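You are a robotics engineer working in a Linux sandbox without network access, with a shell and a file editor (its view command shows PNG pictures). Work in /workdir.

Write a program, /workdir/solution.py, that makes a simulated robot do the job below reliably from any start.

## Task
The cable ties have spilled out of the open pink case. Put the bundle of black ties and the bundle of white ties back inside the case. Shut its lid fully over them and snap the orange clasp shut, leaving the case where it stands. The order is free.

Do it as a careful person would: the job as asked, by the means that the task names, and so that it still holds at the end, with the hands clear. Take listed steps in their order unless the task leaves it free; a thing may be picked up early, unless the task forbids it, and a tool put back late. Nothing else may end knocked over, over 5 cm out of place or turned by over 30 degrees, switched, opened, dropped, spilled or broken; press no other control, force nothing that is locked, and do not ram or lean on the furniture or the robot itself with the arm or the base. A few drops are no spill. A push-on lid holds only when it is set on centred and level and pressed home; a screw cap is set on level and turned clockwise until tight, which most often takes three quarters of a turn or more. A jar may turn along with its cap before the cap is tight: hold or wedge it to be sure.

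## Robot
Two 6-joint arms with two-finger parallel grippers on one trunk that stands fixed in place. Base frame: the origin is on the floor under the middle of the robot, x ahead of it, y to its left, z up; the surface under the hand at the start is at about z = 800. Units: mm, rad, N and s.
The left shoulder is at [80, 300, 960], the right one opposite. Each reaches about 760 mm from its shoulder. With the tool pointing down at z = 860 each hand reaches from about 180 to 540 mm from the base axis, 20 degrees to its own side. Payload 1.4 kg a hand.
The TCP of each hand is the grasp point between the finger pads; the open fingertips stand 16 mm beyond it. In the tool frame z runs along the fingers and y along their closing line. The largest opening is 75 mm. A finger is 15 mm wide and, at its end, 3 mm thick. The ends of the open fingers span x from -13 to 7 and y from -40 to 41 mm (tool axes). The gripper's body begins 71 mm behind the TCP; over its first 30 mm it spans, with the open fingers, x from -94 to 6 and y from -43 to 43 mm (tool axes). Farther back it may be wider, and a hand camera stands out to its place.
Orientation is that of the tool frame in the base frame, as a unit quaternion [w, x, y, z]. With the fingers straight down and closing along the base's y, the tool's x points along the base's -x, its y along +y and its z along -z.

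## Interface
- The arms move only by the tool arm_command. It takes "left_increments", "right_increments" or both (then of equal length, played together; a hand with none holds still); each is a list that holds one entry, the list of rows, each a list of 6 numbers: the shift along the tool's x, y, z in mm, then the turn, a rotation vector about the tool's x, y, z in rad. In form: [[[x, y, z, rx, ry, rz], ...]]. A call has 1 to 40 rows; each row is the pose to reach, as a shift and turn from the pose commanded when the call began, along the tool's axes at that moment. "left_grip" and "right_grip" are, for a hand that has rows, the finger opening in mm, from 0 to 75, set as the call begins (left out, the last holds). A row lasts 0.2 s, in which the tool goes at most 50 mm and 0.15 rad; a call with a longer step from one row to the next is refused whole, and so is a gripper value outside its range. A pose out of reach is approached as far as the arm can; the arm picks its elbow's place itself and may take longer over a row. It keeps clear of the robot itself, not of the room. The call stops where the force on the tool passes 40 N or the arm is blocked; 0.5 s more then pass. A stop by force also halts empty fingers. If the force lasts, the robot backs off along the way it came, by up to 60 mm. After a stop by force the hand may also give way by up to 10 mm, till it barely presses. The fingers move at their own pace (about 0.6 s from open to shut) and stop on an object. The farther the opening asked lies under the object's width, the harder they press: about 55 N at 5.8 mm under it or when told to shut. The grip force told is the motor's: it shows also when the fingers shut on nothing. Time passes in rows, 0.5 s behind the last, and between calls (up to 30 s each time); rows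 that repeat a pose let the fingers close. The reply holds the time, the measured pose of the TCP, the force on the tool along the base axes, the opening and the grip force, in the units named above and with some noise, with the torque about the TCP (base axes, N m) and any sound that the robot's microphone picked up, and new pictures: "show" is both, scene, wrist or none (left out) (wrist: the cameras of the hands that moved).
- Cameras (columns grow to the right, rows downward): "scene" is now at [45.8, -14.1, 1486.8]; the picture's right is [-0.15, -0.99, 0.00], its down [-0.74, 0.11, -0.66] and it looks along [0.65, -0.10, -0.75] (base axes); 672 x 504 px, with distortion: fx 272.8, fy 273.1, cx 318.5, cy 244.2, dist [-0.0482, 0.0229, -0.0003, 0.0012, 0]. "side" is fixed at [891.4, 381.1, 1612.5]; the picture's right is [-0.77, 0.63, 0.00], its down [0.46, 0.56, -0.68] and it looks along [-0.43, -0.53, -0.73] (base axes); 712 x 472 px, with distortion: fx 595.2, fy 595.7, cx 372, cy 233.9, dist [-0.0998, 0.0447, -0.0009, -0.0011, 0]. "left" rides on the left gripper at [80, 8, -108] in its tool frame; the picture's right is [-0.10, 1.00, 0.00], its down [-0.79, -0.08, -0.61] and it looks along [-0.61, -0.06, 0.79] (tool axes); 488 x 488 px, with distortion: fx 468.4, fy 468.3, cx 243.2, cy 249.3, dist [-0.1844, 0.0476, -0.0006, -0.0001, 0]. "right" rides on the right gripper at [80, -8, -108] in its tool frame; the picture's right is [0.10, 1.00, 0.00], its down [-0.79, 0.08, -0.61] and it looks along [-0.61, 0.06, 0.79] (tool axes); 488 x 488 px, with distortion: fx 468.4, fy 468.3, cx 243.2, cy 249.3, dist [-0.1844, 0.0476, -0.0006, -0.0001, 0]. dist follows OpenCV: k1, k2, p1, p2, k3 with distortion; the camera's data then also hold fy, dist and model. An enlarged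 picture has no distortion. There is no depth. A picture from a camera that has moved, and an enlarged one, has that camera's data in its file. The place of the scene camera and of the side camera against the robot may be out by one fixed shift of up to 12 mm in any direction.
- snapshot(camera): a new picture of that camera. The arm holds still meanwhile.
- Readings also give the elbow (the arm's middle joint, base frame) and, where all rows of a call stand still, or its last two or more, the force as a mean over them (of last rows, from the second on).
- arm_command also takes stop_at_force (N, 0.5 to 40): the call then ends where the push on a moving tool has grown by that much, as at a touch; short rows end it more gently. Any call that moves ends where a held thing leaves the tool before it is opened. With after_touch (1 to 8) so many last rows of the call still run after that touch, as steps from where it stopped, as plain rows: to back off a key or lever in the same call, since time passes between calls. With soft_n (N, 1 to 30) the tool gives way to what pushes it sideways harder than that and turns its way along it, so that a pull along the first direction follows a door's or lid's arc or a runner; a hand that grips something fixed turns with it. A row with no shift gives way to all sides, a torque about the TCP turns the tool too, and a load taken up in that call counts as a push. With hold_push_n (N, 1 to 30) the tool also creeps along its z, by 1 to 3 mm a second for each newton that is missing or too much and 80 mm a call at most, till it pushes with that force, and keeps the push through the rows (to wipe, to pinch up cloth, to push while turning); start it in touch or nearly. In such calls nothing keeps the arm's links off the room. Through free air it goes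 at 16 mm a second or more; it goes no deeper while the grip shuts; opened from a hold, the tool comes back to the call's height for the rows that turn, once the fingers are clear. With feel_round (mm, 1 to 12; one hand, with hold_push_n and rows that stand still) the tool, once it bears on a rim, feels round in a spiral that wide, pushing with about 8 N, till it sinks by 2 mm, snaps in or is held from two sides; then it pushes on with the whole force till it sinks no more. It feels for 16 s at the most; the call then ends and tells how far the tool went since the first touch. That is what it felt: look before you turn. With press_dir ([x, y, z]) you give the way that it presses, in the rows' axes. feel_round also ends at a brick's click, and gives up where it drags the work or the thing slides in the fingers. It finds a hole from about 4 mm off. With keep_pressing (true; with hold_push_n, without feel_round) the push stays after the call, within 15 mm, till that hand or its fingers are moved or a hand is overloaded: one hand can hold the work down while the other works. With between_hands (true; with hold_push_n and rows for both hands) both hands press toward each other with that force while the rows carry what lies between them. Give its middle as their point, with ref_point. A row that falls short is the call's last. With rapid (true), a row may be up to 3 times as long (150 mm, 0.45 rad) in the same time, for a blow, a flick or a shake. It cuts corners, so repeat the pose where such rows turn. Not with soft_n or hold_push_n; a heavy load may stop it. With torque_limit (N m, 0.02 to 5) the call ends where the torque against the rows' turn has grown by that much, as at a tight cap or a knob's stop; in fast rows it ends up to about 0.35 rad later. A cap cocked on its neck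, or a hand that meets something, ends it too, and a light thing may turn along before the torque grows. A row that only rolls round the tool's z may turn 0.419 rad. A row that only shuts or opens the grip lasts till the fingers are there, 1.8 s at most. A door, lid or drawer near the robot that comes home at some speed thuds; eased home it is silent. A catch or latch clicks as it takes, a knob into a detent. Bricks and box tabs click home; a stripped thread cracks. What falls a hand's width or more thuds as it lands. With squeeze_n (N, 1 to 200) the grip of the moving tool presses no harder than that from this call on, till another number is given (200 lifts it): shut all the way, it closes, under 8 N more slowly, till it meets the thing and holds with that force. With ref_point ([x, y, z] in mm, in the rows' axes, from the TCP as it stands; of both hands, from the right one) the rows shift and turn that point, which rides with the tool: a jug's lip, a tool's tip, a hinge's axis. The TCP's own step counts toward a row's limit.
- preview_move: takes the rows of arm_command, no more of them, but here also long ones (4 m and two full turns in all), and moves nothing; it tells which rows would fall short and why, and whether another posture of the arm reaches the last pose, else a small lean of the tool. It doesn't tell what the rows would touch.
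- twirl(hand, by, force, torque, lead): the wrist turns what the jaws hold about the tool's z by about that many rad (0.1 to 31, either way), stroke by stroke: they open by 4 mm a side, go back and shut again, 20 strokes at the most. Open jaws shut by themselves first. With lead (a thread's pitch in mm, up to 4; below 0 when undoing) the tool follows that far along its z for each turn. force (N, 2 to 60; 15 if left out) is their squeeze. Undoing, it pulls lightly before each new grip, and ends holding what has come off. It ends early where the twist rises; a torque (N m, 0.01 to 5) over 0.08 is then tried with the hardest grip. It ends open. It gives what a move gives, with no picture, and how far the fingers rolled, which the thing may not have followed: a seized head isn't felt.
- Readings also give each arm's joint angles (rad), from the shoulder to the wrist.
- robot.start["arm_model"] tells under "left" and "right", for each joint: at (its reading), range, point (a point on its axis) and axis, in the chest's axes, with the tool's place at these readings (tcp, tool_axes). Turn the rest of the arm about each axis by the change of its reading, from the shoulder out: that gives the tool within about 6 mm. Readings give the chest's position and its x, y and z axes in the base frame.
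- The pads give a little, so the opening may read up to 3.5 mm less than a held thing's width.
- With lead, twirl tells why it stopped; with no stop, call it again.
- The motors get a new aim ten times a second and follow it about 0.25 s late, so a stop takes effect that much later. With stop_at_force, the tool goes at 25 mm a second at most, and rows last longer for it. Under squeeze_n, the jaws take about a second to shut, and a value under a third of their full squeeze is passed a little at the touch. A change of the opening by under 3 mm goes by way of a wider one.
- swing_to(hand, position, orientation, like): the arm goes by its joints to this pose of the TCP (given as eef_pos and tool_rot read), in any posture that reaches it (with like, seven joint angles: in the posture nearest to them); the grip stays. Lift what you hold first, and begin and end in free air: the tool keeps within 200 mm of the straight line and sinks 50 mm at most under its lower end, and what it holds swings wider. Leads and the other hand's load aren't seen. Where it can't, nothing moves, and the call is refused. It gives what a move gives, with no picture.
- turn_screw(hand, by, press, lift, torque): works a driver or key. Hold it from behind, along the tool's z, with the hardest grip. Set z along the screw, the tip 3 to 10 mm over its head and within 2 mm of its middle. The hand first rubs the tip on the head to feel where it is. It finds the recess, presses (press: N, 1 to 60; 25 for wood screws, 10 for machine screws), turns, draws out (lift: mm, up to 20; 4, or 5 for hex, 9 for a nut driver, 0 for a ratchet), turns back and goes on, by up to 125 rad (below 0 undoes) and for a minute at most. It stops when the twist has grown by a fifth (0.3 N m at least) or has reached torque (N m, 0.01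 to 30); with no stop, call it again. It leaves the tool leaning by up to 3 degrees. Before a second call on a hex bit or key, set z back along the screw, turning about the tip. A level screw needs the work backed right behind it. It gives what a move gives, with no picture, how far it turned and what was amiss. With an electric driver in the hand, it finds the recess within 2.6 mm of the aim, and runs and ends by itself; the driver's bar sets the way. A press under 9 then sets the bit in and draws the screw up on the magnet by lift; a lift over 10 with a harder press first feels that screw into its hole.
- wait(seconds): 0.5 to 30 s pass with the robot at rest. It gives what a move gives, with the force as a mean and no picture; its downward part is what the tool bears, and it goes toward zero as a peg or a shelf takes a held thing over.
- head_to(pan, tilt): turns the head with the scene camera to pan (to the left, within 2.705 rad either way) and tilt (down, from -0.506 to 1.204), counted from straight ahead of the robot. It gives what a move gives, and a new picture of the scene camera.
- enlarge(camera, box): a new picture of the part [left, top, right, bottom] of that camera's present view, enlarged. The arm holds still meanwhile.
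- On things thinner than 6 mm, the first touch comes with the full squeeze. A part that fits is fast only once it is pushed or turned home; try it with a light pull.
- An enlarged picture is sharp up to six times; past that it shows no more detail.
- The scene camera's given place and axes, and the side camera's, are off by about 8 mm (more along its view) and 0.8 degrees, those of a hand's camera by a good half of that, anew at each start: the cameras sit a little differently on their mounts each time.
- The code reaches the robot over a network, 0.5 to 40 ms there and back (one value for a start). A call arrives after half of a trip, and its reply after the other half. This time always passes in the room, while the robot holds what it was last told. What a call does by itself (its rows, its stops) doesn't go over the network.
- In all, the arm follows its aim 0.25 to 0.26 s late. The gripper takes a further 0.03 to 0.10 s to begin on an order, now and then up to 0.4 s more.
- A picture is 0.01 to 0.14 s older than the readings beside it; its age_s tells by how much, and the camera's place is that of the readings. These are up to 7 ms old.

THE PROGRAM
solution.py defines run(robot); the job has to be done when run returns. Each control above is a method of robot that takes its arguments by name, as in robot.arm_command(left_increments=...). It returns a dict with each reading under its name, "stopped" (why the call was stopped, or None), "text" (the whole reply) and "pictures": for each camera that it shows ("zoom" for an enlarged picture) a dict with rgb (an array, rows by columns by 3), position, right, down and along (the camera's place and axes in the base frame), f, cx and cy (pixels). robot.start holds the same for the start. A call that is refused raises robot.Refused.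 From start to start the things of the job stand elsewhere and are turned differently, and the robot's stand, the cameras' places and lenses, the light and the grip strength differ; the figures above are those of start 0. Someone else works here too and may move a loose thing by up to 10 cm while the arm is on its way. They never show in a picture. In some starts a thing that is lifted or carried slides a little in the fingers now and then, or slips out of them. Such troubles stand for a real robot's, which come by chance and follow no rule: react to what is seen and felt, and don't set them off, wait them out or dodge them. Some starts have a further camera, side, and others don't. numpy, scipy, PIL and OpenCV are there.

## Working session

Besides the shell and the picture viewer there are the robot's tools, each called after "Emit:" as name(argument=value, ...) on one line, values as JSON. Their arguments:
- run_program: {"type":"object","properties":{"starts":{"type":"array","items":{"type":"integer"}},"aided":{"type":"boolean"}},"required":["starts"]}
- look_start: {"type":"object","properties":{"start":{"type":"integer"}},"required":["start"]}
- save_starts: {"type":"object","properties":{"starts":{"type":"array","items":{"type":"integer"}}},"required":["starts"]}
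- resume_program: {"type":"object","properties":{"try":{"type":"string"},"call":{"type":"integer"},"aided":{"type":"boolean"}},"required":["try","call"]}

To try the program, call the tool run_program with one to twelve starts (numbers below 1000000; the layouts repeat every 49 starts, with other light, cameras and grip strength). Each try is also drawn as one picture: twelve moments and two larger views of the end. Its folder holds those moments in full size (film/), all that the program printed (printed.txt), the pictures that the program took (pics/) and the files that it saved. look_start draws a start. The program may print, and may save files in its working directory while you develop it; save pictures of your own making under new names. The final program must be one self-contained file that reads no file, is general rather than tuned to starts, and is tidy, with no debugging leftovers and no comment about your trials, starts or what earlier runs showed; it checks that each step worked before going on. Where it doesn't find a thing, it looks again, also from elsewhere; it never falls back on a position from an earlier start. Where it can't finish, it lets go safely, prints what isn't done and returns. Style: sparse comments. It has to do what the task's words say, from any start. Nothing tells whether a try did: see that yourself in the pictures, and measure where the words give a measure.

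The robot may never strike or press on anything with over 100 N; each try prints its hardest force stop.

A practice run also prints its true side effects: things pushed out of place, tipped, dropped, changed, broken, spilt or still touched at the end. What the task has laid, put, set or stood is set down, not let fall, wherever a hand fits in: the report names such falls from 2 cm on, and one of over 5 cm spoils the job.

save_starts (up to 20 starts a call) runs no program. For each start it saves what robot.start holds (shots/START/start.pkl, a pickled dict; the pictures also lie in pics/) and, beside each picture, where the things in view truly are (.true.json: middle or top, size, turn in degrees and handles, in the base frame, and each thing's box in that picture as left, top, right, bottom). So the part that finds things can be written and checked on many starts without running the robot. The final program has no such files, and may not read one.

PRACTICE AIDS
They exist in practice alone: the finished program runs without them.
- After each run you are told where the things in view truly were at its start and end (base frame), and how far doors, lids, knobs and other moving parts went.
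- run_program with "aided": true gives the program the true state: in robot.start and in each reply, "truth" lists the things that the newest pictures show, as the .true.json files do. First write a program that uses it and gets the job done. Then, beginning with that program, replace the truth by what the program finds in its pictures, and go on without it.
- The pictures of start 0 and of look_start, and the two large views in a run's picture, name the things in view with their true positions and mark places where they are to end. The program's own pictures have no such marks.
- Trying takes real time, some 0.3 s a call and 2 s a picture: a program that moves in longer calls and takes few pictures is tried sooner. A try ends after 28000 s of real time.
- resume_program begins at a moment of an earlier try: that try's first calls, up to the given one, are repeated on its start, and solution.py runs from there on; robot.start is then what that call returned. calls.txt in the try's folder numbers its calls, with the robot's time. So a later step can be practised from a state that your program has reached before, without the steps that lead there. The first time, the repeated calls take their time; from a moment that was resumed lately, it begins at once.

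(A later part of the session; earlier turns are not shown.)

```bash
cd /workdir && cat world.py && cat vision.py
```

```text
import copy
import cv2
import numpy as np
from scipy import ndimage
from scipy.spatial.distance import cdist
from vision import *

# Balls (x, y, z, radius) in tool axes; a finger's y counts outward from its pad.
FINGER_BALLS = np.array([(x, r, z, r) for z, r, xs in (
    (14.5, 1.5, (-2, 6)), (7, 2.5, (-8, -1, 5)), (-3, 3.5, (-16, -6, 4)), (-15, 4.5, (-25, -11, 3)),
    (-30, 6, (-38, -18, 2)), (-48, 8, (-58, -30, 0)), (-63, 9, (-85, -58, -30, -2))) for x in xs])
BODY_BALLS = np.array([(x, y, -86, 17) for x in (-80, -44, -8) for y in (-28, 0, 28)]
                      + [(-44, 0, z, 34) for z in (-115, -140, -166)] + [(20, 0, -112, 9), (50, 0, -112, 9)])
FINGERS = 2 * len(FINGER_BALLS)
COARSE = np.r_[0:FINGERS:5, FINGERS:FINGERS + len(BODY_BALLS) + 6]
# The robot itself keeps its arms this much farther apart at the wrist, the links and the elbow.
BULK = np.r_[np.zeros(len(COARSE) - 9), 25, 0, 0, 0, 28, 23, 16, 16, 40]
# The left half of the robot's beam, mast and shoulder mount.
TRUNK = [((-200, -1, 0), (178, 420, 890)), ((-35, -1, 0), (35, 35, 1600)), ((10, 230, 0), (120, 370, 1000))]


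def hand_balls(side, gap):
    fingers = [(FINGER_BALLS + [0, gap / 2, 0, 0]) * [1, s, 1, 1] for s in (-1, 1)]
    return np.concatenate([*fingers, BODY_BALLS, [(85, 8 if side == 'left' else -8, -113, 16)]])


def arm_balls(arm, q, gap, held=None):
    """Middles and radii of balls that cover the hand, the arm's links and what is held, with a margin."""
    p, R, joints = arm.model.forward(q)
    hand = hand_balls(arm.side, gap)
    links = np.array([(0, 0.5, 0.5), (0, 1, 0), (0.25, 0.75, 0), (0.5, 0.5, 0), (1, 0, 0)]) @ joints
    middles = [p[..., None, :] + hand[:, :3] @ R.swapaxes(-1, -2), links]
    radii = [hand[:, 3] + 0.04 * (16 - hand[:, 2]), [48] * 5]
    if held is not None:
        middles.append(p[..., None, :] + held @ R.swapaxes(-1, -2))
        radii.append([4] * held.shape[-2])
    return np.concatenate(middles, -2), np.concatenate(radii)


def bulk(arm, balls, radii):
    """The fewer, larger balls that keep one arm away from the other."""
    upper = arm.model.base + np.array([[0.4], [0.7]]) * (balls[..., COARSE[-1:], :] - arm.model.base)
    return np.concatenate([balls[..., COARSE, :], upper], -2), np.r_[radii[COARSE] + BULK, 73, 78]


def swept(arm, qs, gap):
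    middles, sizes = bulk(arm, *arm_balls(arm, np.atleast_2d(qs), gap))
    return middles.reshape(-1, 3), np.tile(sizes, len(middles))


def box_distance(v, low, high):
    d = np.maximum(np.subtract(low, v), v - high)
    return np.sqrt((np.maximum(d, 0) ** 2).sum(-1)) + np.minimum(d.max(-1), 0)


def disc(radius):
    return cv2.getStructuringElement(cv2.MORPH_ELLIPSE, (2 * radius + 1,) * 2)


class Room:
    """Distances to whatever else stands on the table, bounded by its outline in a picture from above."""
    CELL, CORNER, SHAPE = 7.0, np.array([140.0, -700.0, TABLE]), (120, 200, 56)

    def __init__(self, view):
        ground = self.CORNER + self.CELL * np.moveaxis(np.indices((*self.SHAPE[:2], 1)), 0, -1)[:, :, 0]
        levels = self.CELL * np.arange(self.SHAPE[2])

        def below(mask, z=0):
            return (sample(mask, view.pixels(ground + z * UP)) > 0.5).astype(np.uint8)

        def opened(mask, radius):
            return cv2.morphologyEx(mask, cv2.MORPH_OPEN, disc(radius))

        blue = opened(below(view.blue), 2)
        table = np.maximum.accumulate(cv2.fillConvexPoly(blue, cv2.convexHull(cv2.findNonZero(blue)), 1), axis=0)
        taken = below(~view.blue & ~view.hidden) & cv2.dilate(cv2.erode(table, disc(1)), np.ones((1, 61), np.uint8))
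        pale = cv2.morphologyEx(below(~view.blue & ~view.warm & (view.light > 1.2)), cv2.MORPH_CLOSE, disc(2))
        solid = opened(taken & ~cv2.dilate(opened(pale, 4), disc(3)), 1)
        # The foot of a large thing lies in shadow and mirrors the table's blue.
        dim = ~view.blue | (view.light < 0.55)
        foot = cv2.dilate(solid & cv2.dilate(opened(solid, 8), disc(12)), disc(4))
        solid |= foot & below(dim & ~view.hidden, levels[2])
        for ring in cv2.findContours(solid, cv2.RETR_EXTERNAL, cv2.CHAIN_APPROX_SIMPLE)[0]:
            solid |= cv2.fillConvexPoly(np.zeros_like(solid), cv2.convexHull(ring), 1) & below(view.hidden)
        depth = self.CELL * cv2.distanceTransform(solid, cv2.DIST_L2, 5)
        cap = np.minimum(5 * cv2.dilate(depth, disc(6)), 165 + np.maximum(depth - 60, 0))
        self.height = 12.0 * taken
        columns = view.pixels(ground[solid > 0][:, None] + levels[:, None] * UP)
        hull = (sample(cv2.morphologyEx(dim.astype(np.uint8), cv2.MORPH_CLOSE, disc(3)), columns) > 0.5) | (levels < 14)
        self.height[solid > 0] = np.minimum(cap[solid > 0], self.CELL * np.logical_and.accumulate(hull, 1).sum(1))
        self.build(depth)

    def build(self, depth):
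        levels = self.CELL * np.arange(self.SHAPE[2])
        empty = levels >= self.height[..., None]
        self.field = self.CELL * (ndimage.distance_transform_edt(empty) - 0.5)
        self.field[~empty] = -np.minimum(depth[..., None], self.height[..., None] - levels)[~empty]

    def distance(self, v):
        cells = np.moveaxis((v - self.CORNER) / self.CELL, -1, 0)
        return ndimage.map_coordinates(self.field, cells, order=1, mode='nearest')


def case_distances(case, v, lid=None, clasp=None):
    """Distances from the case's body, its lid and its clasp; the angles may be arrays."""
    v = case.local(v)
    body = np.maximum(box_distance(v, (-95, -55, 0), (95, 55, 36)), -box_distance(v, (-92, -52, -99), (92, 52, 999)))

    def undo(centre, i, angle):
        d, c, s = v - centre, np.cos(angle), np.sin(angle)
        turned = d.copy()
        turned[..., i], turned[..., 2] = c * d[..., i] - s * d[..., 2], s * d[..., i] + c * d[..., 2]
        return turned + centre

    on_lid = undo(Case.HINGE, 1, case.lid if lid is None else lid)
    on_clasp = undo(Case.PIVOT, 0, case.clasp if clasp is None else clasp)
    return (body, np.min([box_distance(on_lid, b.min(0), b.max(0)) for b in Case.LID], 0),
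            np.min([box_distance(on_clasp, b.min(0), b.max(0)) for b in Case.CLASP[2:]], 0))


class World:
    """bundles: the loose ones; packed: those in the case, in its frame; other: the arm that stands in the way."""

    def __init__(self, room, case):
        self.room, self.case, self.bundles, self.packed, self.other = room, case, {}, {}, None

    def knows(self, colour):
        return colour in self.bundles or colour in self.packed

    def note(self, colour, bundle):
        self.bundles.pop(colour, None)
        self.packed.pop(colour, None)
        if self.case.covers(bundle.p) and bundle.p[2] < TABLE + 12:
            self.packed[colour] = Bundle(self.case.local(bundle.p), bundle.yaw - self.case.yaw)
        else:
            self.bundles[colour] = bundle

    def beside(self, arm, p, R):
        """This world with that arm standing in it at all those poses."""
        world = copy.copy(self)
        world.other = swept(arm, arm.model.inverse(p, R)[0], 0)
        return world

    def clearance(self, v):
        return np.min([self.room.distance(v), *case_distances(self.case, v)], 0)

    def from_other(self, v):
        middles, sizes = self.other
        return (cdist(v.reshape(-1, 3), middles) - sizes).min(1).reshape(v.shape[:-1])

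    def crowding(self, arm, q, gap, held=None, touch='', skip=None, **angles):
        """By how many mm the arm comes too near anything. held: points that ride with the tool; touch: the parts of
        the case that the fingers may meet; skip: the bundle that does not count."""
        held = arm.held if held is None else held
        balls, radii = arm_balls(arm, q, gap, held)
        finger = np.arange(len(radii)) < FINGERS
        carried = np.arange(len(radii)) >= len(radii) - (0 if held is None else held.shape[-2])
        near = np.minimum(self.room.distance(balls), balls[..., 2] - TABLE + 12 * (finger | carried))
        close = balls[..., 0] < 260
        near[close] = np.min([near[close], *[box_distance(np.abs(balls[close]), *box) for box in TRUNK]], 0)
        body, lid, clasp = case_distances(self.case, balls, **angles)
        # A touch on the open lid's top tips the case over.
        for name, d in (('body', body), ('lid', lid - 7 * ~(finger | carried)), ('clasp', clasp)):
            near = np.minimum(near, d + 12 * finger * (name in touch))
        packed = {colour: Bundle(self.case.world(b.p), b.yaw + self.case.yaw) for colour, b in self.packed.items()}
        for colour, b in {**self.bundles, **packed}.items():
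            if colour != skip:
                near = np.minimum(near, box_distance((balls - b.p) @ b.R, (-70, -13, -6), (70, 13, 6)) + 4 - 6 * carried)
        if self.other is None:
            return (radii - near).max(-1)
        middles, sizes = bulk(arm, balls, radii)
        return np.maximum((radii - near).max(-1), (sizes + 26 - self.from_other(middles)).max(-1))

    def shortfall(self, arm, p, R, gap, **options):
        """For each path of poses, the worst lack of clearance or reach in mm; below zero there is room to spare."""
        q, room = arm.model.inverse(p, R)
        lack = -200 * room.min(-1)
        near = lack < 60
        options = {k: v[near] if isinstance(v, np.ndarray) and len(v) == len(near) else v for k, v in options.items()}
        lack[~near] += 60
        crowded = self.crowding(arm, q[near], gap, **options).max(-1)
        lack[near] = np.maximum(lack[near], 0) + np.maximum(crowded, np.minimum(lack[near], 0))
        return lack


def strain(lack):
    return 0.4 * np.maximum(lack + 8, 0) + 3 * np.maximum(lack, 0)
import copy
import cv2
import numpy as np
from kin import *


def solve(residual, sigma, scales=(None,), steps=6):
    """Gauss-Newton for offsets from zero with priors sigma; gives them and their covariance.
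    Each scale narrows what counts as an inlier; without one, all residuals count and have a spread of 1."""
    sigma = np.asarray(sigma, float)
    x = np.zeros(len(sigma))
    nudges = np.diag(np.clip(sigma, 1e-3, 1.0) * 0.01)
    for scale in scales:
        for _ in range(steps):
            r = residual(x)
            J = np.stack([(residual(x + n) - r) / n.sum() if s else 0 * r for n, s in zip(nudges, sigma)], 1)
            w = 1 / (1 + (r / scale) ** 2) ** 2 / scale ** 2 if scale else np.ones(len(r))
            prior = np.maximum(sigma, 1e-6) ** -2
            cov = np.linalg.inv(J.T @ (J * w[:, None]) + np.diag(prior))
            step = -cov @ (J.T @ (w * r) + prior * x)
            x = x + step
            if np.abs(J @ step).mean() < 0.03 * (scale or 1):
                break
    return x, cov


def search(spans, cost, first, enough=np.inf, seed=None, batch=400):
    """The cheapest point found in a box, by random trials that gather round the best ones.
    A result that is near enough but not below it is searched for again at more length."""
    rng = np.random.default_rng(0)
    low, high = np.array(spans, float).T
    for count, rounds, shrink in ((first, 5, 0.65), (4000, 14, 0.85)):
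        x = rng.uniform(low, high, (count, len(low)))
        if seed is not None:
            x[0] = seed
        c = cost(x)
        for k in range(rounds):
            best = np.argsort(c)[:max(4, int(0.12 * batch * shrink ** (1.6 * k)))]
            step = rng.normal(size=(batch, len(low))) * (rng.random((batch, len(low))) < 0.5) * 0.15 * shrink ** k
            trial = np.clip(x[rng.choice(best, batch)] + step * (high - low), low, high)
            x, c = np.r_[x[best], trial], np.r_[c[best], cost(trial)]
        seed = x[c.argmin()]
        if not enough < c.min() < enough + 100:
            break
    return seed, c.min()


def sample(image, uv):
    uv = uv.astype(np.float32)
    return cv2.remap(image.astype(np.float32), uv[..., 0], uv[..., 1], cv2.INTER_LINEAR)


def ramp(v, low, high):
    return np.clip((v - low) / (high - low), 0, 1)


class View:
    """A picture with its camera, and its pixels sorted by colour."""

    def __init__(self, pic):
        self.rgb = cv2.GaussianBlur(pic['rgb'].astype(np.float32), (0, 0), 0.7)
        self.size = np.array(self.rgb.shape[1::-1])
        self.p = np.array(pic['position'], float)
        self.R = Rot.from_matrix(np.array([pic['right'], pic['down'], pic['along']], float).T).as_matrix()
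        self.K = np.array([[pic['f'], 0, pic['cx']], [0, pic.get('fy', pic['f']), pic['cy']], [0, 0, 1]])
        self.dist = np.array(pic.get('dist', np.zeros(5)), float)
        self.hidden = np.zeros(self.rgb.shape[:2], bool)
        r, g, b = np.moveaxis(self.rgb, -1, 0)
        total = r + g + b + 15
        self.blueness, self.redness, self.yellowness = (b - r) / total, (r - g) / total, (g - b) / total
        self.blue = (self.blueness > 0.125) & (b > g)
        self.orange = (self.blueness < -0.06) & (self.redness > 0.03) & (self.yellowness > 0.42 * self.redness) & (r > 50)
        self.warm = (self.redness > 0.06) & (self.blueness < -0.02) & (r > 50) | self.orange
        self.pink = self.warm & (self.yellowness < 0.04)
        self.light = total / (np.median(total[self.blue]) if self.blue.sum() > 500 else 330)

    def moved(self, turn, shift):
        other = copy.copy(self)
        other.R, other.p = turn @ self.R, self.p + shift
        return other

    def flat(self, uv):
        uv = np.asarray(uv, float).reshape(-1, 1, 2)
        if not len(uv):
            return np.zeros((0, 2))
        return cv2.undistortPointsIter(uv, self.K, self.dist, None, None, (3, 20, 1e-8)).reshape(-1, 2)

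    def pixels(self, points):
        c = (np.asarray(points, float) - self.p) @ self.R
        n = c[..., :2] / np.maximum(c[..., 2:], 1.0)
        r2 = np.minimum(dot(n, n), 1.0 if self.dist[0] < -0.12 else 4.0)[..., None]
        k1, k2, p1, p2, k3 = self.dist
        n = n * (1 + r2 * (k1 + r2 * (k2 + r2 * k3)) + 2 * (n @ [p2, p1])[..., None]) + r2 * [p2, p1]
        return np.clip(n * self.K[[0, 1], [0, 1]] + self.K[:2, 2], -9000, 9000)

    def on_plane(self, uv, z):
        n = self.flat(uv)
        rays = np.c_[n, np.ones(len(n))] @ self.R.T
        return self.p + rays * ((z - self.p[2]) / np.minimum(rays[:, 2:], -0.05))

    def covered(self, solids, grow=1):
        mask = np.zeros(self.hidden.shape, np.uint8)
        for v in solids:
            cv2.fillConvexPoly(mask, cv2.convexHull(self.pixels(v).astype(np.int32)), 1)
        return cv2.dilate(mask, np.ones((grow, grow), np.uint8)) > 0

    def hide(self, solids, grow=9):
        self.hidden = self.hidden | self.covered(solids, grow)

    def aligned(self, solids, reach=130):
        """This view, turned so that the solids cover as much pink and as little table as they can."""
        evidence = (self.pink.astype(np.float32) - self.blue) * ~self.hidden
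        scores = cv2.matchTemplate(np.pad(evidence, reach), self.covered(solids).astype(np.float32), cv2.TM_CCORR)
        right, down = (np.array(cv2.minMaxLoc(scores)[3]) - reach) / self.K[0, 0]
        return self.moved(rot(self.R @ [down, -right, 0]), 0)


def outline(view, inside, outside, channel):
    """Sub-pixel points where the one mask borders on the other."""
    mask = cv2.morphologyEx(inside.astype(np.uint8), cv2.MORPH_OPEN, np.ones((3, 3), np.uint8))
    rings = [c[:, 0] for c in cv2.findContours(mask, cv2.RETR_LIST, cv2.CHAIN_APPROX_NONE)[0] if len(c) > 60]
    if not rings:
        return np.zeros((0, 2))
    uv = np.concatenate(rings)
    uv = uv[::max(2, len(uv) // 900)]
    soft = cv2.GaussianBlur(mask.astype(np.float32), (0, 0), 1.5)
    normal = -unit(np.stack([cv2.Sobel(soft, -1, *d)[uv[:, 1], uv[:, 0]] for d in ((1, 0), (0, 1))], -1))
    t = np.arange(-4, 4.1, 0.5)
    across = uv[:, None] + normal[:, None] * t[:, None]
    good = (sample(outside, across)[:, -2:].min(1) > 0.5) & (sample(mask, across)[:, 0] > 0.5)
    good &= ~view.hidden[uv[:, 1], uv[:, 0]]
    drop = np.maximum(-np.diff(sample(channel, across), axis=1), 0) ** 2
    offset = drop @ (t[1:] - 0.25) / (drop.sum(1) + 1e-6)
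    return view.flat((uv + normal * offset[:, None])[good])


def outside_by(solids, R, t, points):
    """Signed distance of picture points from the joint silhouette of convex solids."""
    best = np.full(len(points), np.inf)
    for v in solids:
        c = v @ R.T + t
        n = c[:, :2] / np.maximum(c[:, 2:], 5)
        hull = n[cv2.convexHull((n * 1000).astype(np.float32), returnPoints=False)[:, 0]]
        edge = np.roll(hull, -1, 0) - hull
        normal = unit(edge[:, ::-1] * [1, -1])
        best = np.minimum(best, (points @ normal.T - dot(hull, normal)).max(1))
    return best


def block(xs, ys, zs):
    return np.array([(x, y, z) for x in xs for y in ys for z in zs], float)


def slab(half_x, half_y, zs, radius, bevels):
    a = np.linspace(0, np.pi / 2, 4)
    layers = ((zs[0], bevels[0]), (zs[0] + bevels[0], 0), (zs[1] - bevels[1], 0), (zs[1], bevels[1]))
    return np.concatenate([np.c_[sx * (half_x - radius + (radius - inset) * np.cos(a)),
                                 sy * (half_y - radius + (radius - inset) * np.sin(a)), z + 0 * a]
                           for z, inset in layers for sx in (-1, 1) for sy in (-1, 1)])


class Case:
    """The case's own frame: origin on the table under its middle, x toward the clasp, y toward the lid's hinge."""
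    HINGE = np.array([0.0, 58.0, 36.0])
    PIVOT = np.array([98.0, 0.0, 16.0])
    LID_OPEN, CLASP_OPEN = np.radians([110, 70])
    BODY = [slab(95, 55, (0, 36), 12, (4.7, 1.3)), block((-64, -36), (56, 60), (34, 38)),
            block((36, 64), (56, 60), (34, 38))]
    LID = [slab(96.5, 56.5, (36.4, 44.6), 3.4, (1.7, 1.7)), block((-17.5, 17.5), (-68.5, -50), (38.6, 43.4)),
           block((90, 103.6), (-14.8, 14.8), (37.4, 42.1))]
    CLASP = [block((96, 100), (-16, 16), (14, 18)), block((98, 108), (-12.7, 12.7), (18.8, 19.6)),
             block((105.5, 107.8), (-12.6, 12.6), (19.6, 47)), block((98.4, 111.6), (-12.7, 12.7), (43.6, 47))]

    def __init__(self, xy, yaw, lid=LID_OPEN, clasp=CLASP_OPEN):
        self.p, self.yaw, self.lid, self.clasp = np.array([xy[0], xy[1], TABLE]), yaw, lid, clasp
        self.R = rot([0, 0, yaw])

    def changed(self, x):
        return Case(self.p[:2] + x[:2], self.yaw + x[2], self.lid + x[3], self.clasp + x[4])

    def world(self, v):
        return np.asarray(v, float) @ self.R.T + self.p

    def local(self, v):
        return (v - self.p) @ self.R

    def covers(self, v):
        return (np.abs(self.local(v)[..., :2]) < [95, 54]).all(-1)

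    def on_lid(self, v, angle=None):
        turn = rot([-(self.lid if angle is None else angle), 0, 0])
        return self.world((np.asarray(v, float) - self.HINGE) @ turn.T + self.HINGE)

    def on_clasp(self, v, angle=None):
        turn = rot(np.multiply.outer(self.clasp if angle is None else angle, [0, 1, 0]))
        return self.world((turn @ (np.asarray(v, float) - self.PIVOT)[..., None])[..., 0] + self.PIVOT)

    def pink(self):
        return [self.world(v) for v in self.BODY] + [self.on_lid(v) for v in self.LID]

    def orange(self):
        return [self.on_clasp(v) for v in self.CLASP]


class Fit:
    """The case's outline fitted to a picture. camera: how far its turn and place may be off; loose: likewise the
    case's place, turn, lid and clasp. Holds the corrected view and case, and how much outline (mm) agrees."""

    def __init__(self, view, case, camera, loose, scales=(12, 4, 1.2)):
        r, g, b = np.moveaxis(view.rgb, -1, 0)
        rim = outline(view, view.warm, view.blue, r - b)
        seam = outline(view, view.orange, ~view.orange & ~view.blue, g - b)
        distance = np.linalg.norm(case.p - view.p)

        def residual(x):
            seen, c = view.moved(rot(x[:3]), x[3:6]), case.changed(x[6:])
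            R, t = seen.R.T, -seen.R.T @ seen.p
            clasp = outside_by(c.orange(), R, t, np.r_[rim, seam])
            return distance * np.r_[np.minimum(outside_by(c.pink(), R, t, rim), clasp[:len(rim)]), clasp[len(rim):]]

        near = np.abs(residual(np.zeros(11))) < 6 * scales[0]
        rim, seam = rim[near[:len(rim)]], seam[near[len(rim):]]
        self.view, self.case, self.length, self.share = view, case, 0, 0.0
        if len(rim) >= 30:
            sigma = [camera[0]] * 3 + [camera[1]] * 3 + [loose[0], *loose]
            x, cov = solve(residual, sigma, scales)
            others = [x[10], *np.linspace(0, Case.CLASP_OPEN, 15) - case.clasp]
            best = others[np.argmin([np.minimum(np.abs(residual(np.r_[x[:10], a])), 3).sum() for a in others])]
            if abs(best - x[10]) > 0.1:
                case = case.changed([0, 0, 0, 0, best])
                x, cov = solve(residual, sigma, scales)
            miss = np.abs(residual(x))[:len(rim)]
            self.view, self.case, self.cov = view.moved(rot(x[:3]), x[3:6]), case.changed(x[6:]), cov
            self.length = 4 * len(np.unique(np.floor(rim[miss < 1.5] * distance / 4), axis=0))
            self.share = (miss < 1.5).sum() / max(1, (miss < 25).sum())
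        self.good = self.length > 170 and self.share > 0.55


def guess_cases(view, lids):
    """Rough poses of the case, best first, from the largest pink patch."""
    pink = cv2.morphologyEx((view.pink & (view.light > 0.45)).astype(np.uint8), cv2.MORPH_OPEN, np.ones((5, 5), np.uint8))
    count, labels, stats, _ = cv2.connectedComponentsWithStats(cv2.dilate(pink, np.ones((11, 11), np.uint8)))
    if count < 2:
        return []
    patch = (labels == 1 + np.argmax(stats[1:, 4])) & (pink > 0)
    middle = view.on_plane(np.argwhere(patch).mean(0)[::-1], TABLE + 40)[0]
    clasp = cv2.morphologyEx(view.orange.astype(np.uint8), cv2.MORPH_OPEN, np.ones((3, 3), np.uint8)) > 0
    found = []
    for lid in lids:
        for yaw in np.radians(np.arange(0, 360, 10)):
            case = Case(middle, yaw, lid)
            for _ in range(2):
                mask = view.covered(case.pink())
                if mask.any():
                    shift = middle - view.on_plane(np.argwhere(mask).mean(0)[::-1], TABLE + 40)[0]
                    case = Case(case.p + shift, yaw, lid)
            mask = view.covered(case.pink())
            reach = view.covered([case.world(block((90, 135), (-25, 25), (0, 45)))])
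            found.append(((mask & patch).sum() / (mask | patch).sum() + 0.05 * ((reach & clasp).sum() > 15), case))
    return [c for score, c in sorted(found, key=lambda f: -f[0]) if score > 0.4]


FINGER_RIM = np.array([(7.7, 6.5, -5), (7.7, 2.7, 16), (7.7, 0, 16), (-3, 0, 16), (-21, 0, -4)])


def fingertips(view, tcp, R, gap):
    """Where the two fingertips show in a hand camera's picture; None if they do not stand out."""
    grad = np.stack([cv2.Sobel(view.rgb, -1, 1, 0), cv2.Sobel(view.rgb, -1, 0, 1)], -1) / 8
    shifts = np.stack(np.meshgrid(np.arange(-45, 46.0), np.arange(-45, 46.0)), -1)
    found = []
    for side in (-1, 1):
        corners = view.pixels(tcp + ((FINGER_RIM + [0, gap / 2, 0]) * [1, side, 1]) @ R.T)
        score, count = 0, 0
        for a, b in zip(corners, corners[1:]):
            normal = unit((b - a)[::-1] * [1, -1])
            strength = np.tanh(np.linalg.norm(grad @ normal, axis=-1) / 25)
            strength -= 0.5 * np.tanh(np.linalg.norm(grad @ unit(b - a), axis=-1) / 25)
            for uv in np.linspace(a, b, int(np.linalg.norm(b - a) / 2) + 3)[1:-1]:
                score, count = score + sample(strength, shifts + uv), count + 1
        fine = cv2.resize(score / count, None, fx=5, fy=5, interpolation=cv2.INTER_CUBIC)
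        if fine.max() < 0.3:
            return None
        found.append(corners[2] + (np.array(np.unravel_index(fine.argmax(), fine.shape))[::-1] - 2) / 5 - 45)
    return view.flat(found)


class Bundle:
    HALF = 69.5

    def __init__(self, p, yaw, pitch=0.0, score=1.0):
        self.p, self.yaw, self.pitch, self.score = np.array(p, float), yaw, pitch, score
        self.R = turn(2, yaw) @ turn(1, pitch)

    def points(self):
        return self.p + np.outer(np.linspace(-self.HALF, self.HALF, 7), self.R[:, 0])


def resting(case, x):
    """Middles and pitches of bundles that lie over (x, y, yaw): on the table, in the case or on its rim."""
    s = np.linspace(-Bundle.HALF, Bundle.HALF, 20)
    line = np.c_[x[:, :2], 0 * x[:, 0]][:, None] + s[:, None] * turn(2, x[:, 2])[:, None, :, 0]
    inside = case.covers(line)
    crossing = np.diff(inside, axis=1)
    rim = np.pad(crossing, ((0, 0), (1, 0))) & (s > 0) | np.pad(crossing, ((0, 0), (0, 1))) & (s < 0)
    ground = np.where(rim, 42, 6 + 3 * inside)
    slopes = (ground[:, None, 10:] - ground[:, :10, None]) / (s[10:] - s[:10, None])
    heights = (ground[:, :10, None] - slopes * s[:10, None]).reshape(len(x), -1)
    slope = slopes.reshape(len(x), -1)[np.arange(len(x)), heights.argmax(1)]
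    return np.c_[x[:, :2], TABLE + heights.max(1)], -np.arctan(slope)


def bundle_weights(s, t, flare=7.5):
    """For places along and across a bundle: how much each counts as the bundle, and as the strip on either side."""
    out = np.maximum(np.abs(t) - (5.0 + flare * np.abs(s) / Bundle.HALF), np.abs(s) - Bundle.HALF)
    ring = ramp(out, 1, 5) * ramp(out, 14, 10)
    return [(w / w.sum()).astype(np.float32) for w in (ramp(out, 1, -1), ring * (t > 0), ring * (t < 0))]


def find_bundle(view, case, colour, centre, radius, allowed=None):
    """The best match for a bundle of that colour, with bare table or the case round it, within radius of centre."""
    opening = view.covered([case.world(block((-92, 92), (-52, 52), (36,)))])
    like = ramp(view.redness, -0.13, -0.08) * ramp(view.yellowness, 0.2, 0.1) * ramp(view.blueness, 0.19, 0.11)
    if colour == 'black':
        like *= ramp(view.redness, 0.16, 0.105) * ramp(view.light, 0.85, 0.6)
    else:
        like *= ramp(view.redness, 0.075, 0.045) * ramp(view.light + 0.2 * opening, 0.85, 1.15)
    bare = np.maximum(ramp(view.blueness, 0.09, 0.14), view.warm | opening) * (1 - like)
    blur = 1.3 * view.K[0, 0] / np.linalg.norm(np.r_[centre[:2], TABLE] - view.p)
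    evidence = cv2.GaussianBlur((2 * np.dstack([like, bare, bare]) - 1) * ~view.hidden[..., None], (0, 0), blur)

    def score(ties, left, right):
        return 0.5 * ties + 0.4 * np.minimum(left, right) + 0.1 * np.maximum(left, right)

    def square(half):
        return np.meshgrid(*[3.0 * np.arange(-(half // 3), half // 3 + 1)] * 2)

    x, y = square(radius + 90)
    grid = np.stack([x + centre[0], y + centre[1], 0 * x + TABLE + 7], -1)
    tops, grid = cv2.split(sample(evidence, view.pixels(grid))), grid[30:-30, 30:-30]
    (x, y), yaws = square(90), np.radians(np.arange(0, 180, 6))
    scores = np.array([score(*[cv2.matchTemplate(top, w, cv2.TM_CCORR) for top, w in zip(tops, bundle_weights(
        x * np.cos(yaw) + y * np.sin(yaw), y * np.cos(yaw) - x * np.sin(yaw)))]) for yaw in yaws])
    if allowed:
        scores[:, ~allowed(grid)] = -1
    k, i, j = np.unravel_index(scores.argmax(), scores.shape)
    rough = np.r_[grid[i, j, :2], yaws[k]]
    spots = block(np.arange(-82, 83, 4), np.arange(-24, 25, 3), (0,))

    def refined(flare, rise):
        weights = np.transpose(bundle_weights(*spots.T[:2], flare))

        def cost(x):
            p, pitch = resting(case, x)
            axes = turn(2, x[:, 2]) @ turn(1, pitch)
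            seen = sample(evidence, view.pixels(p[:, None] + rise * UP + spots @ axes.swapaxes(1, 2)))
            return (0.03 + 0.05 * rise) * (p[:, 2] > TABLE + 12) - score(*(seen * weights).sum(1).T)

        x, c = search(rough[:, None] + np.outer([30, 30, 0.3], [-1, 1]), cost, 1500, seed=rough)
        p, pitch = resting(case, x[None])
        return Bundle(p[0], x[2], pitch[0], -c)

    flat = refined(7.5, 0)
    on_edge = refined(2, 7) if 0.3 < flat.score < 0.75 else flat
    return on_edge if on_edge.score > flat.score + 0.05 else flat
```

```bash
cd /workdir && cat task.py
```

```text
import copy
import numpy as np
from plan import *
from arm import *

COLOURS = ('black', 'white')
PARKED = np.array([-0.6, -0.3, 1.7, 1.3, np.pi / 2, 0])
RIM = block((-70, 70), (-30, 30), (45,))
LID_SHUT, CLASP_SHUT = 0.04, 0.056
CUBE = block((-1, 1), (-1, 1), (-1, 1))


class Stuck(Exception):
    pass


def bundle_solid(b):
    return b.p + block((-75, 75), (-16, 16), (-6, 6)) @ b.R.T


class Job:
    def __init__(self, robot):
        self.robot = robot
        self.arms = [Arm(robot, 'right'), Arm(robot, 'left')]
        self.arms[0].mate, self.arms[1].mate = self.arms[::-1]
        self.world, self.sight = World(None, None), None
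        self.refuted, self.picked = [np.zeros(3)], []

    def travel(self, arm, p, R, grip=None):
        for other in self.arms:
            if other is not arm and self.world.other is None:
                self.park(other)
        q, room = arm.model.inverse(p, R)
        arm.trim = np.zeros(6)
        return room > -0.1 and arm.follow(plan_way(self.world, arm, q, max(arm.gap, grip or 0)), grip=grip)

    def approach(self, arm, above, p, R, grip=None, check=None):
        """Comes to p by way of a pose in free air, and stops once on the way to take out the arm's miss."""
        if not self.travel(arm, above, R, grip) or check and not check():
            return False
        for spot, pace, tries in ((p + 12 * unit(above - p), 12, 3), (p, 4, 1)):
            if not arm.line(spot, R, pace=pace) or not arm.settle(tries):
                return False
        return True

    def park(self, arm):
        """While the room is not known yet, the hand rises before it swings aside."""
        if np.abs(arm.aim - PARKED).max() > 0.01:
            raised = np.r_[arm.aim[0], PARKED[1:]]
            arm.follow(plan_way(self.world, arm, PARKED, arm.gap) if self.world.room else [raised, PARKED])

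    def cheapest(self, plan, *args):
        """The arm whose plan costs least; one that has not been used yet has to be clearly better."""
        best = None
        for arm in sorted(self.arms, key=lambda a: -a.looks):
            if best is None or best[2] > 9:
                x, cost = plan(self.world, arm, *args)
                if best is None or cost + 4 < best[2]:
                    best = arm, x, cost
        log(plan.__name__, best[0].side, best[1] if plan is not plan_look else '', round(best[2], 1))
        return best

    def choose(self, plan, *args):
        """Like cheapest, but planned with an arm that has been calibrated."""
        while (best := self.cheapest(plan, *args))[0].looks < 2:
            self.calibrate(best[0])
        return best

    def survey(self):
        """With both arms out of the way, finds the case, the bundles and the obstacles in the head camera."""
        for arm in self.arms:
            self.park(arm)
        for pan in (-0.05, 0.3, -0.4):
            wide = View(self.robot.head_to(pan=pan, tilt=0.95)['pictures']['scene'])
            corners = wide.pixels(block((230, 860), (-340, 330), (TABLE,)) @ turn(2, pan + 0.05).T)
            box = np.r_[np.maximum(corners.min(0), 0), np.minimum(corners.max(0), wide.size - 1)].astype(int)
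            raw = View(self.robot.enlarge(camera='scene', box=box.tolist())['pictures']['zoom'])
            known = self.sight is not None and pan == -0.05
            fit = self.find_case(raw.moved(*self.sight) if known else raw, (0, 0) if known else (0.012, 9))
            if fit:
                break
        else:
            raise Stuck('the case was not found')
        sight = fit.view.R @ raw.R.T, fit.view.p - raw.p
        self.sight = self.sight or sight
        world, view, wide = self.world, fit.view, wide.moved(*sight)
        world.case = fit.case

        def allowed(spots):
            unchecked = np.linalg.norm(spots[..., None, :] - self.refuted, axis=-1).min(-1) > 40
            return (spots[..., 0] > 230) & unchecked & ~fit.case.covers(spots)

        for colour in COLOURS:
            b = find_bundle(view, fit.case, colour, np.array([540.0, 0.0]), 330, allowed)
            log('survey', colour, b.p, round(b.score, 2))
            world.bundles.pop(colour, None)
            if b.score > (0.65 if colour in world.packed else 0.55):
                world.note(colour, b)
        wide.hide(world.case.pink() + world.case.orange() + [bundle_solid(b) for b in world.bundles.values()], 7)
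        world.room = Room(wide)

    def find_case(self, view, camera):
        last = self.world.case
        if last:
            fit = Fit(view, last, camera, (20, 0.1, 0.15, 0.3), (15, 5, 1.2))
            if fit.good and fit.share > 0.75:
                return fit
        lids = [Case.LID_OPEN] + ([0.0, 0.9] if last else [])
        fits = [Fit(view, guess, camera, (30, 0.3, 0.2, 0.3), (15, 5, 1.2)) for guess in guess_cases(view, lids)[:3]]
        return max((f for f in fits if f.good), key=lambda f: f.length * f.share, default=None)

    def picture(self, arm):
        """The hand camera's view as read, and as the arm's model places it with the hand's own parts left out."""
        arm.rest()
        raw = View(self.robot.snapshot(camera=arm.side)['pictures'][arm.side])
        if arm.looks < 2:
            arm.learn_mount(raw)
        view = arm.placed(raw, arm.errors)
        balls, radii = arm_balls(arm, arm.q, arm.gap, arm.held)
        solids = np.split((balls[:FINGERS, None] + CUBE * radii[:FINGERS, None, None] * 0.6).reshape(-1, 3), 2)
        if arm.held is not None:
            solids.append((balls[-len(arm.held):, None] + 8 * CUBE).reshape(-1, 3))
        view.hide(solids, 5)
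        raw.hidden = view.hidden
        return raw, view

    def look_at_case(self, arm, points, hint=None, distance=270, slack=8):
        """Finds the case anew with the hand's camera, which also calibrates that arm. Gives the fit, or None."""
        pose, _ = plan_look(self.world, arm, self.world.case.world(points), hint, distance, 0 if arm.looks else 25)
        if not self.travel(arm, *pose, grip=OPEN if arm.held is None else None):
            return None
        raw, view = self.picture(arm)
        views = view, view.aligned(self.world.case.pink())
        fit = max((Fit(v, self.world.case, (0.06, 15), (0, 0, 0.1, 0.3)) for v in views), key=lambda f: f.length * f.share)
        case = arm.learn_case(raw, fit, slack) if fit.good else None
        log('look case', fit.length, round(fit.share, 2), case and (case.p - self.world.case.p).round(1), np.degrees([fit.case.lid, fit.case.clasp]).round(1), 'gaze', view.R[2, 2].round(2))
        if case is None:
            return None
        self.world.case, fit.view = case, arm.placed(raw, arm.errors)
        return fit

    def case_in_place(self, arm, tolerance):
        view = self.picture(arm)[1]
        inside = view.covered(self.world.case.pink())
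        wrong = (view.blue & inside | view.pink & ~inside)[~view.hidden].sum()
        log('in place', (wrong / (view.blue | view.pink)[~view.hidden].sum()).round(3))
        return wrong < tolerance * (view.blue | view.pink)[~view.hidden].sum()

    def calibrate(self, arm):
        for roll in (0, 0.9, -0.9, 0.4):
            if arm.looks < 2:
                hint = aimed(arm, self.world.case.p, 0.4, 0, roll)
                if not self.look_at_case(arm, RIM, hint, 310, 1.5):
                    self.survey()
        if arm.looks < 2:
            raise Stuck('the hand camera does not find the case')

    def look_for(self, arm, colour, points, hint=None, distance=250):
        """A weak match may be partly hidden, and gets a second look aimed right at it."""
        for _ in range(2):
            pose, _ = plan_look(self.world, arm, points, hint, distance)
            if not self.travel(arm, *pose, grip=OPEN):
                break
            b = find_bundle(self.picture(arm)[1], self.world.case, colour, points.mean(0), 120)
            log('look for', colour, (b.p - points.mean(0)).round(1), round(b.score, 2))
            if b.score > 0.55:
                return b
            if b.score < 0.3:
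                break
            points, hint, distance = b.points(), None, 250
        return None

    def confirm(self, arm, colour, hint):
        """Looks at the bundle from near by; True if it lies about where it was thought to."""
        old = self.world.bundles[colour]
        new = self.look_for(arm, colour, old.points(), hint)
        if new is None:
            self.refuted.append(self.world.bundles.pop(colour).p)
            return False
        if new.R[:, 0] @ old.R[:, 0] < 0:
            new = Bundle(new.p, new.yaw + np.pi, -new.pitch)
        self.world.note(colour, new)
        return colour in self.world.bundles and np.linalg.norm(new.p - old.p) < 25 and apart(new.R, old.R) < 0.2

    def look_inside(self):
        """Notes which bundles lie in the case, or partly in it."""
        world, points, seen = self.world, block((-65, 0, 65), (-35, 35), (12,)), []
        for _ in range(2):
            arm = self.choose(plan_look, world.case.world(points), None, 290)[0]
            fit = self.look_at_case(arm, points, None, 290)
            if fit:
                for colour in COLOURS:
                    b = find_bundle(fit.view, world.case, colour, world.case.p, 100, world.case.covers)
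                    log('inside', colour, world.case.local(b.p).round(1), round(np.degrees(wrap(2 * (b.yaw - world.case.yaw))) / 2), round(b.score, 2), SPY[0].bundle(colour))
                    if b.score > 0.42:
                        world.note(colour, b)
                        seen.append(world.case.local(b.p))
                # One bundle may hide the other.
                world.packed = {c: b for c, b in world.packed.items() if any(np.linalg.norm(b.p - p) < 35 for p in seen)}
                return
            self.survey()

    def seek(self, colour):
        world = self.world
        self.survey()
        if not world.knows(colour):
            self.look_inside()
        around = world.case.world([(0, 150, 6), (0, -130, 6), (190, 0, 6), (-170, 0, 6)])
        for spot in [*self.picked[-1:], *around, *self.refuted[1:], *block((620, 400), (0, 200, -150), (TABLE + 6,))]:
            if world.knows(colour):
                return
            points = spot + block((-40, 40), (-40, 40), (0,))
            arm, _, cost = self.cheapest(plan_look, points, None, 320)
            if cost < 60:
                self.calibrate(arm)
                found = self.look_for(arm, colour, points, None, 320)
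                if found:
                    world.note(colour, found)
        if not world.knows(colour):
            raise Stuck(f'the {colour} bundle was not found')

    def pick(self, arm, colour, x):
        """Grips the bundle and lifts it. Gives its middle and axes in the tool."""
        p, R, middle, axes = grasp(self.world.bundles.pop(colour), x)
        self.picked.append(p + R @ middle)
        above = p + 60 * backward(R)
        if self.approach(arm, above, p, R, PICK_GAP):
            # Leaning fingers rise off the table as they close, so the hand sinks with them.
            arm.line(p - (1.5 + 16 * abs(x[2])) * UP, R, pace=3, grip=DROP_GAP)
            arm.grip(0)
            log('gripped', arm.gap, (arm.pose()[0] - p).round(1))
            if 7 < arm.gap < 34:
                arm.held, arm.source = middle + BUNDLE_POINTS @ axes.T, (above, p, R)
            else:
                arm.grip(DROP_GAP)
        if not arm.line(above, R, pace=20):
            arm.lift()
        return middle, axes

    def release(self, arm):
        p, R = arm.pose(arm.aim)
        arm.held = None
        arm.grip(max(DROP_GAP, arm.gap + 12))
        arm.follow(arm.model.inverse(np.array([p - 14 * R[:, 2], p - 14 * R[:, 2] + 50 * UP]), R)[0], pace=15)

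    def put_back(self, arm):
        if arm.holds():
            self.approach(arm, *arm.source)
            self.release(arm)

    def move(self, arm, colour, x):
        x = plan_move(self.world, arm, colour, x)[0]
        self.pick(arm, colour, x)
        p, R = grasp(moved_to(x), x)[:2]
        arm.source = p + 60 * backward(R), p, R
        self.put_back(arm)

    def draw(self, arm, colour, x):
        p, R = drag(arm, self.world.bundles[colour], plan_drag(self.world, arm, colour, x)[0])[:2]
        if self.travel(arm, p[0], R, grip=0) and arm.line(p[1], R, pace=10):
            arm.settle()
            arm.follow(arm.model.inverse(p[2:], R)[0], pace=8)
        arm.lift(50 * backward(R))

    def bring_nearer(self, colour, now):
        """Sets or drags the bundle to a place from which it is clearly easier to carry. False if there is none."""
        arm, x, cost = self.choose(plan_move, colour)
        R, goal, action = grasp(self.world.bundles[colour], x)[1], moved_to(x), self.move
        if cost > 12 and (pull := self.choose(plan_drag, colour))[2] < cost:
            arm, x, cost = pull
            _, R, middles, yaws, _ = drag(arm, self.world.bundles[colour], x)
            goal, action = Bundle(middles[-1], yaws[-1]), self.draw
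        after = copy.copy(self.world)
        after.bundles = {**after.bundles, colour: goal}
        later = min(plan_carry(after, a, colour)[1] for a in self.arms)
        log('after', action.__name__, goal.p, later)
        if cost > 60 or later > 0.7 * now - 4:
            return False
        if self.confirm(arm, colour, R):
            action(arm, colour, x)
            self.survey()
        return True

    def carry(self, arm, colour, x):
        world = self.world
        middle, axes = self.pick(arm, colour, x)
        for tolerance in (0.15, 0.22, 0.3):
            if arm.holds() and not self.look_at_case(arm, RIM, lay(world.case, middle, axes, x[6:])[1]):
                self.survey()
            if arm.holds():
                y, cost = search(LAYS, lambda y: lay_cost(world, arm, colour, middle, axes, y), 600, 10, x[6:])
                log('lay', y, cost, SPY[0].in_hand(arm, colour, middle, axes))
                p, R = lay(world.case, middle, axes, y)
                there = cost < 40 and self.approach(arm, p + 55 * UP, p, R, check=lambda: self.case_in_place(arm, tolerance))
                if there and arm.holds():
                    log('release', arm.gap, (arm.pose()[0] - p).round(1), SPY[0].in_hand(arm, colour, middle, axes))
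                    self.release(arm)
                    return self.look_inside()
                arm.lift()
        self.put_back(arm)

    def stow(self, colour):
        world = self.world
        for _ in range(10):
            if not world.knows(colour):
                self.seek(colour)
            if colour in world.packed:
                return
            arm, x, cost = self.choose(plan_carry, colour)
            if cost > 21 and self.bring_nearer(colour, cost):
                continue
            if cost > 55:
                raise Stuck(f'the {colour} bundle is out of reach')
            if self.confirm(arm, colour, grasp(world.bundles[colour], x)[1]):
                x, exact = plan_carry(world, arm, colour, x)
                log('exact', x, round(exact, 1))
                if exact < max(cost, 19) + 3:
                    self.carry(arm, colour, x)
        raise Stuck(f'the {colour} bundle is not in the case')

    def stow_all(self):
        for _ in range(3):
            for colour in COLOURS:
                self.stow(colour)
            self.survey()
            if len(self.world.packed) == len(COLOURS):
                return
        raise Stuck('the bundles do not stay in the case')

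    def shut_lid(self):
        world = self.world
        for _ in range(4):
            arm, x, _ = self.choose(plan_lid)
            p, R, _ = lid_sweep(arm, world.case, x)
            if self.travel(arm, p[0], R[0], grip=0):
                q = arm.model.inverse(p, R)[0]
                if arm.follow(q[1:2], pace=15) and arm.follow(q[2:-1], pace=7) and arm.follow(q[-1:], pace=3):
                    arm.line(p[-1] - 4 * UP, pace=2)
                    world.case.lid = 0.0
                arm.lift()
            self.survey()
            log('lid', np.degrees(world.case.lid), SPY[0].state())
            if world.case.lid < LID_SHUT:
                return
        raise Stuck('the lid is not shut')

    def press_on_lid(self, arm, y):
        p, R = hold(arm, self.world.case, y)
        return (self.approach(arm, p[0], p[1] + 3 * UP, R, 0)
                and any(arm.press(depth) and np.linalg.norm(arm.miss()) > 15 for depth in (23, 8)))

    def slide(self, goal):
        world = self.world
        for _ in range(3):
            shift = goal - world.case.p
            log('slide', shift.round(1), SPY[0].state())
            if abs(shift @ world.case.R[:, 0]) < 9:
                break
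            arm, x, cost = self.choose(plan_shove, shift)
            if cost > 45:
                break
            p, R, gained, _ = shove(arm, world.case, shift, x)
            if self.approach(arm, p[0], p[1], R, 0) and arm.follow(arm.model.inverse(p[2:], R)[0], pace=5):
                world.case = world.case.changed([*gained[:2], 0, 0, 0])
            arm.lift(40 * backward(R))
            self.survey()

    def clasp_shut(self, arm, hint):
        """Looks at the clasp from near by, and from other sides if it is hidden."""
        case = self.world.case
        end = case.local(case.on_clasp(CLASP_END))
        points = np.r_[block((50,), (-35, 35), (50,)), block((104,), (-14, 14), (52,)), [end]]
        for roll, distance in ((0, 220), (0.8, 280), (-0.8, 280)):
            fit = self.look_at_case(arm, points, turn(2, roll) @ hint, distance)
            log('clasp', fit and np.degrees(fit.cov[10, 10] ** 0.5).round(2), np.degrees(self.world.case.clasp), SPY[0].state())
            if fit and fit.cov[10, 10] < 0.1 ** 2:
                return fit.case.clasp < CLASP_SHUT
        return False

    def draw_clasp(self, worker, holder):
        """Strokes the clasp up until it is seen shut, pressing harder after a stroke that slipped off."""
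        world = self.world
        R = hook(worker, world.case, plan_hook(world, worker)[0])[1]
        place, before, side, slipped = world.case.p, np.inf, 0, []
        for _ in range(7):
            if self.clasp_shut(worker, R[0]):
                break
            if world.case.clasp > 0.5 * before:
                slipped.append(side)
            sliding = np.linalg.norm(world.case.p - place) > 20 and world.case.clasp > 0.3
            if len(slipped) > 3 or sliding or holder and np.linalg.norm(holder.miss()) < 5:
                break
            x, cost = plan_hook(world, worker, slipped)
            before, side = world.case.clasp, x[4]
            p, R, _, over = hook(worker, world.case, x)
            p[2:-1] -= min(7 * len(slipped), 11, 40 * before) * world.case.R[:, 0]
            log('hook', x, round(cost), over)
            if self.approach(worker, p[0], p[1], R[0], 0):
                worker.trim = np.zeros(6)
                if worker.follow(worker.model.inverse(p[2:], R)[0], pace=3):
                    world.case.clasp = 0.0
            worker.lift(40 * backward(R[0]))

    def work_clasp(self, tried):
        """One hand holds the case down while the other draws the clasp up."""
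        world = self.world
        while True:
            cost, worker, holder, y = plan_clasp(world, self.arms, tried)
            log('share', round(cost), worker.side, y)
            new = [arm for arm in (worker, holder) if arm and arm.looks < 2]
            if not new:
                break
            for arm in new:
                self.calibrate(arm)
        tried.append(worker)
        if holder:
            if not self.press_on_lid(holder, y):
                holder.lift()
                return
            world.other = swept(holder, holder.q, 0)
        self.draw_clasp(worker, holder)
        self.park(worker)
        world.other = None
        if holder:
            holder.lift()

    def shut_clasp(self):
        """Where no arm reaches round the clasp, the case is drawn nearer for it and put back afterwards."""
        world, tried, leeway = self.world, [], 20
        home = world.case.p
        for _ in range(4):
            shift = plan_shift(world, self.arms, tried)
            if shift.any():
                tried, leeway = [], 0
                self.slide(world.case.p + shift)
            self.work_clasp(tried)
            self.survey()
            log('clasp in survey', np.degrees(world.case.clasp), SPY[0].state())
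            if world.case.clasp < CLASP_SHUT:
                break
        if np.linalg.norm(world.case.p - home) > leeway:
            self.slide(home)
        if world.case.clasp > CLASP_SHUT or world.case.lid > LID_SHUT:
            raise Stuck('the clasp is not shut over the lid')

    def let_go(self):
        for arm in self.arms:
            self.put_back(arm)
            if np.abs(arm.aim - PARKED).max() > 0.01:
                arm.lift()


def main(robot):
    job = Job(robot)
    steps = {'finding the things': job.survey, 'putting the bundles in': job.stow_all,
             'shutting the lid': job.shut_lid, 'shutting the clasp': job.shut_clasp}
    try:
        for name in list(steps):
            steps[name]()
            del steps[name]
    except (Stuck, robot.Refused, np.linalg.LinAlgError, cv2.error) as reason:
        print(f'Stopped: {reason}. Not done: {", ".join(steps)}.')
        job.let_go()
```

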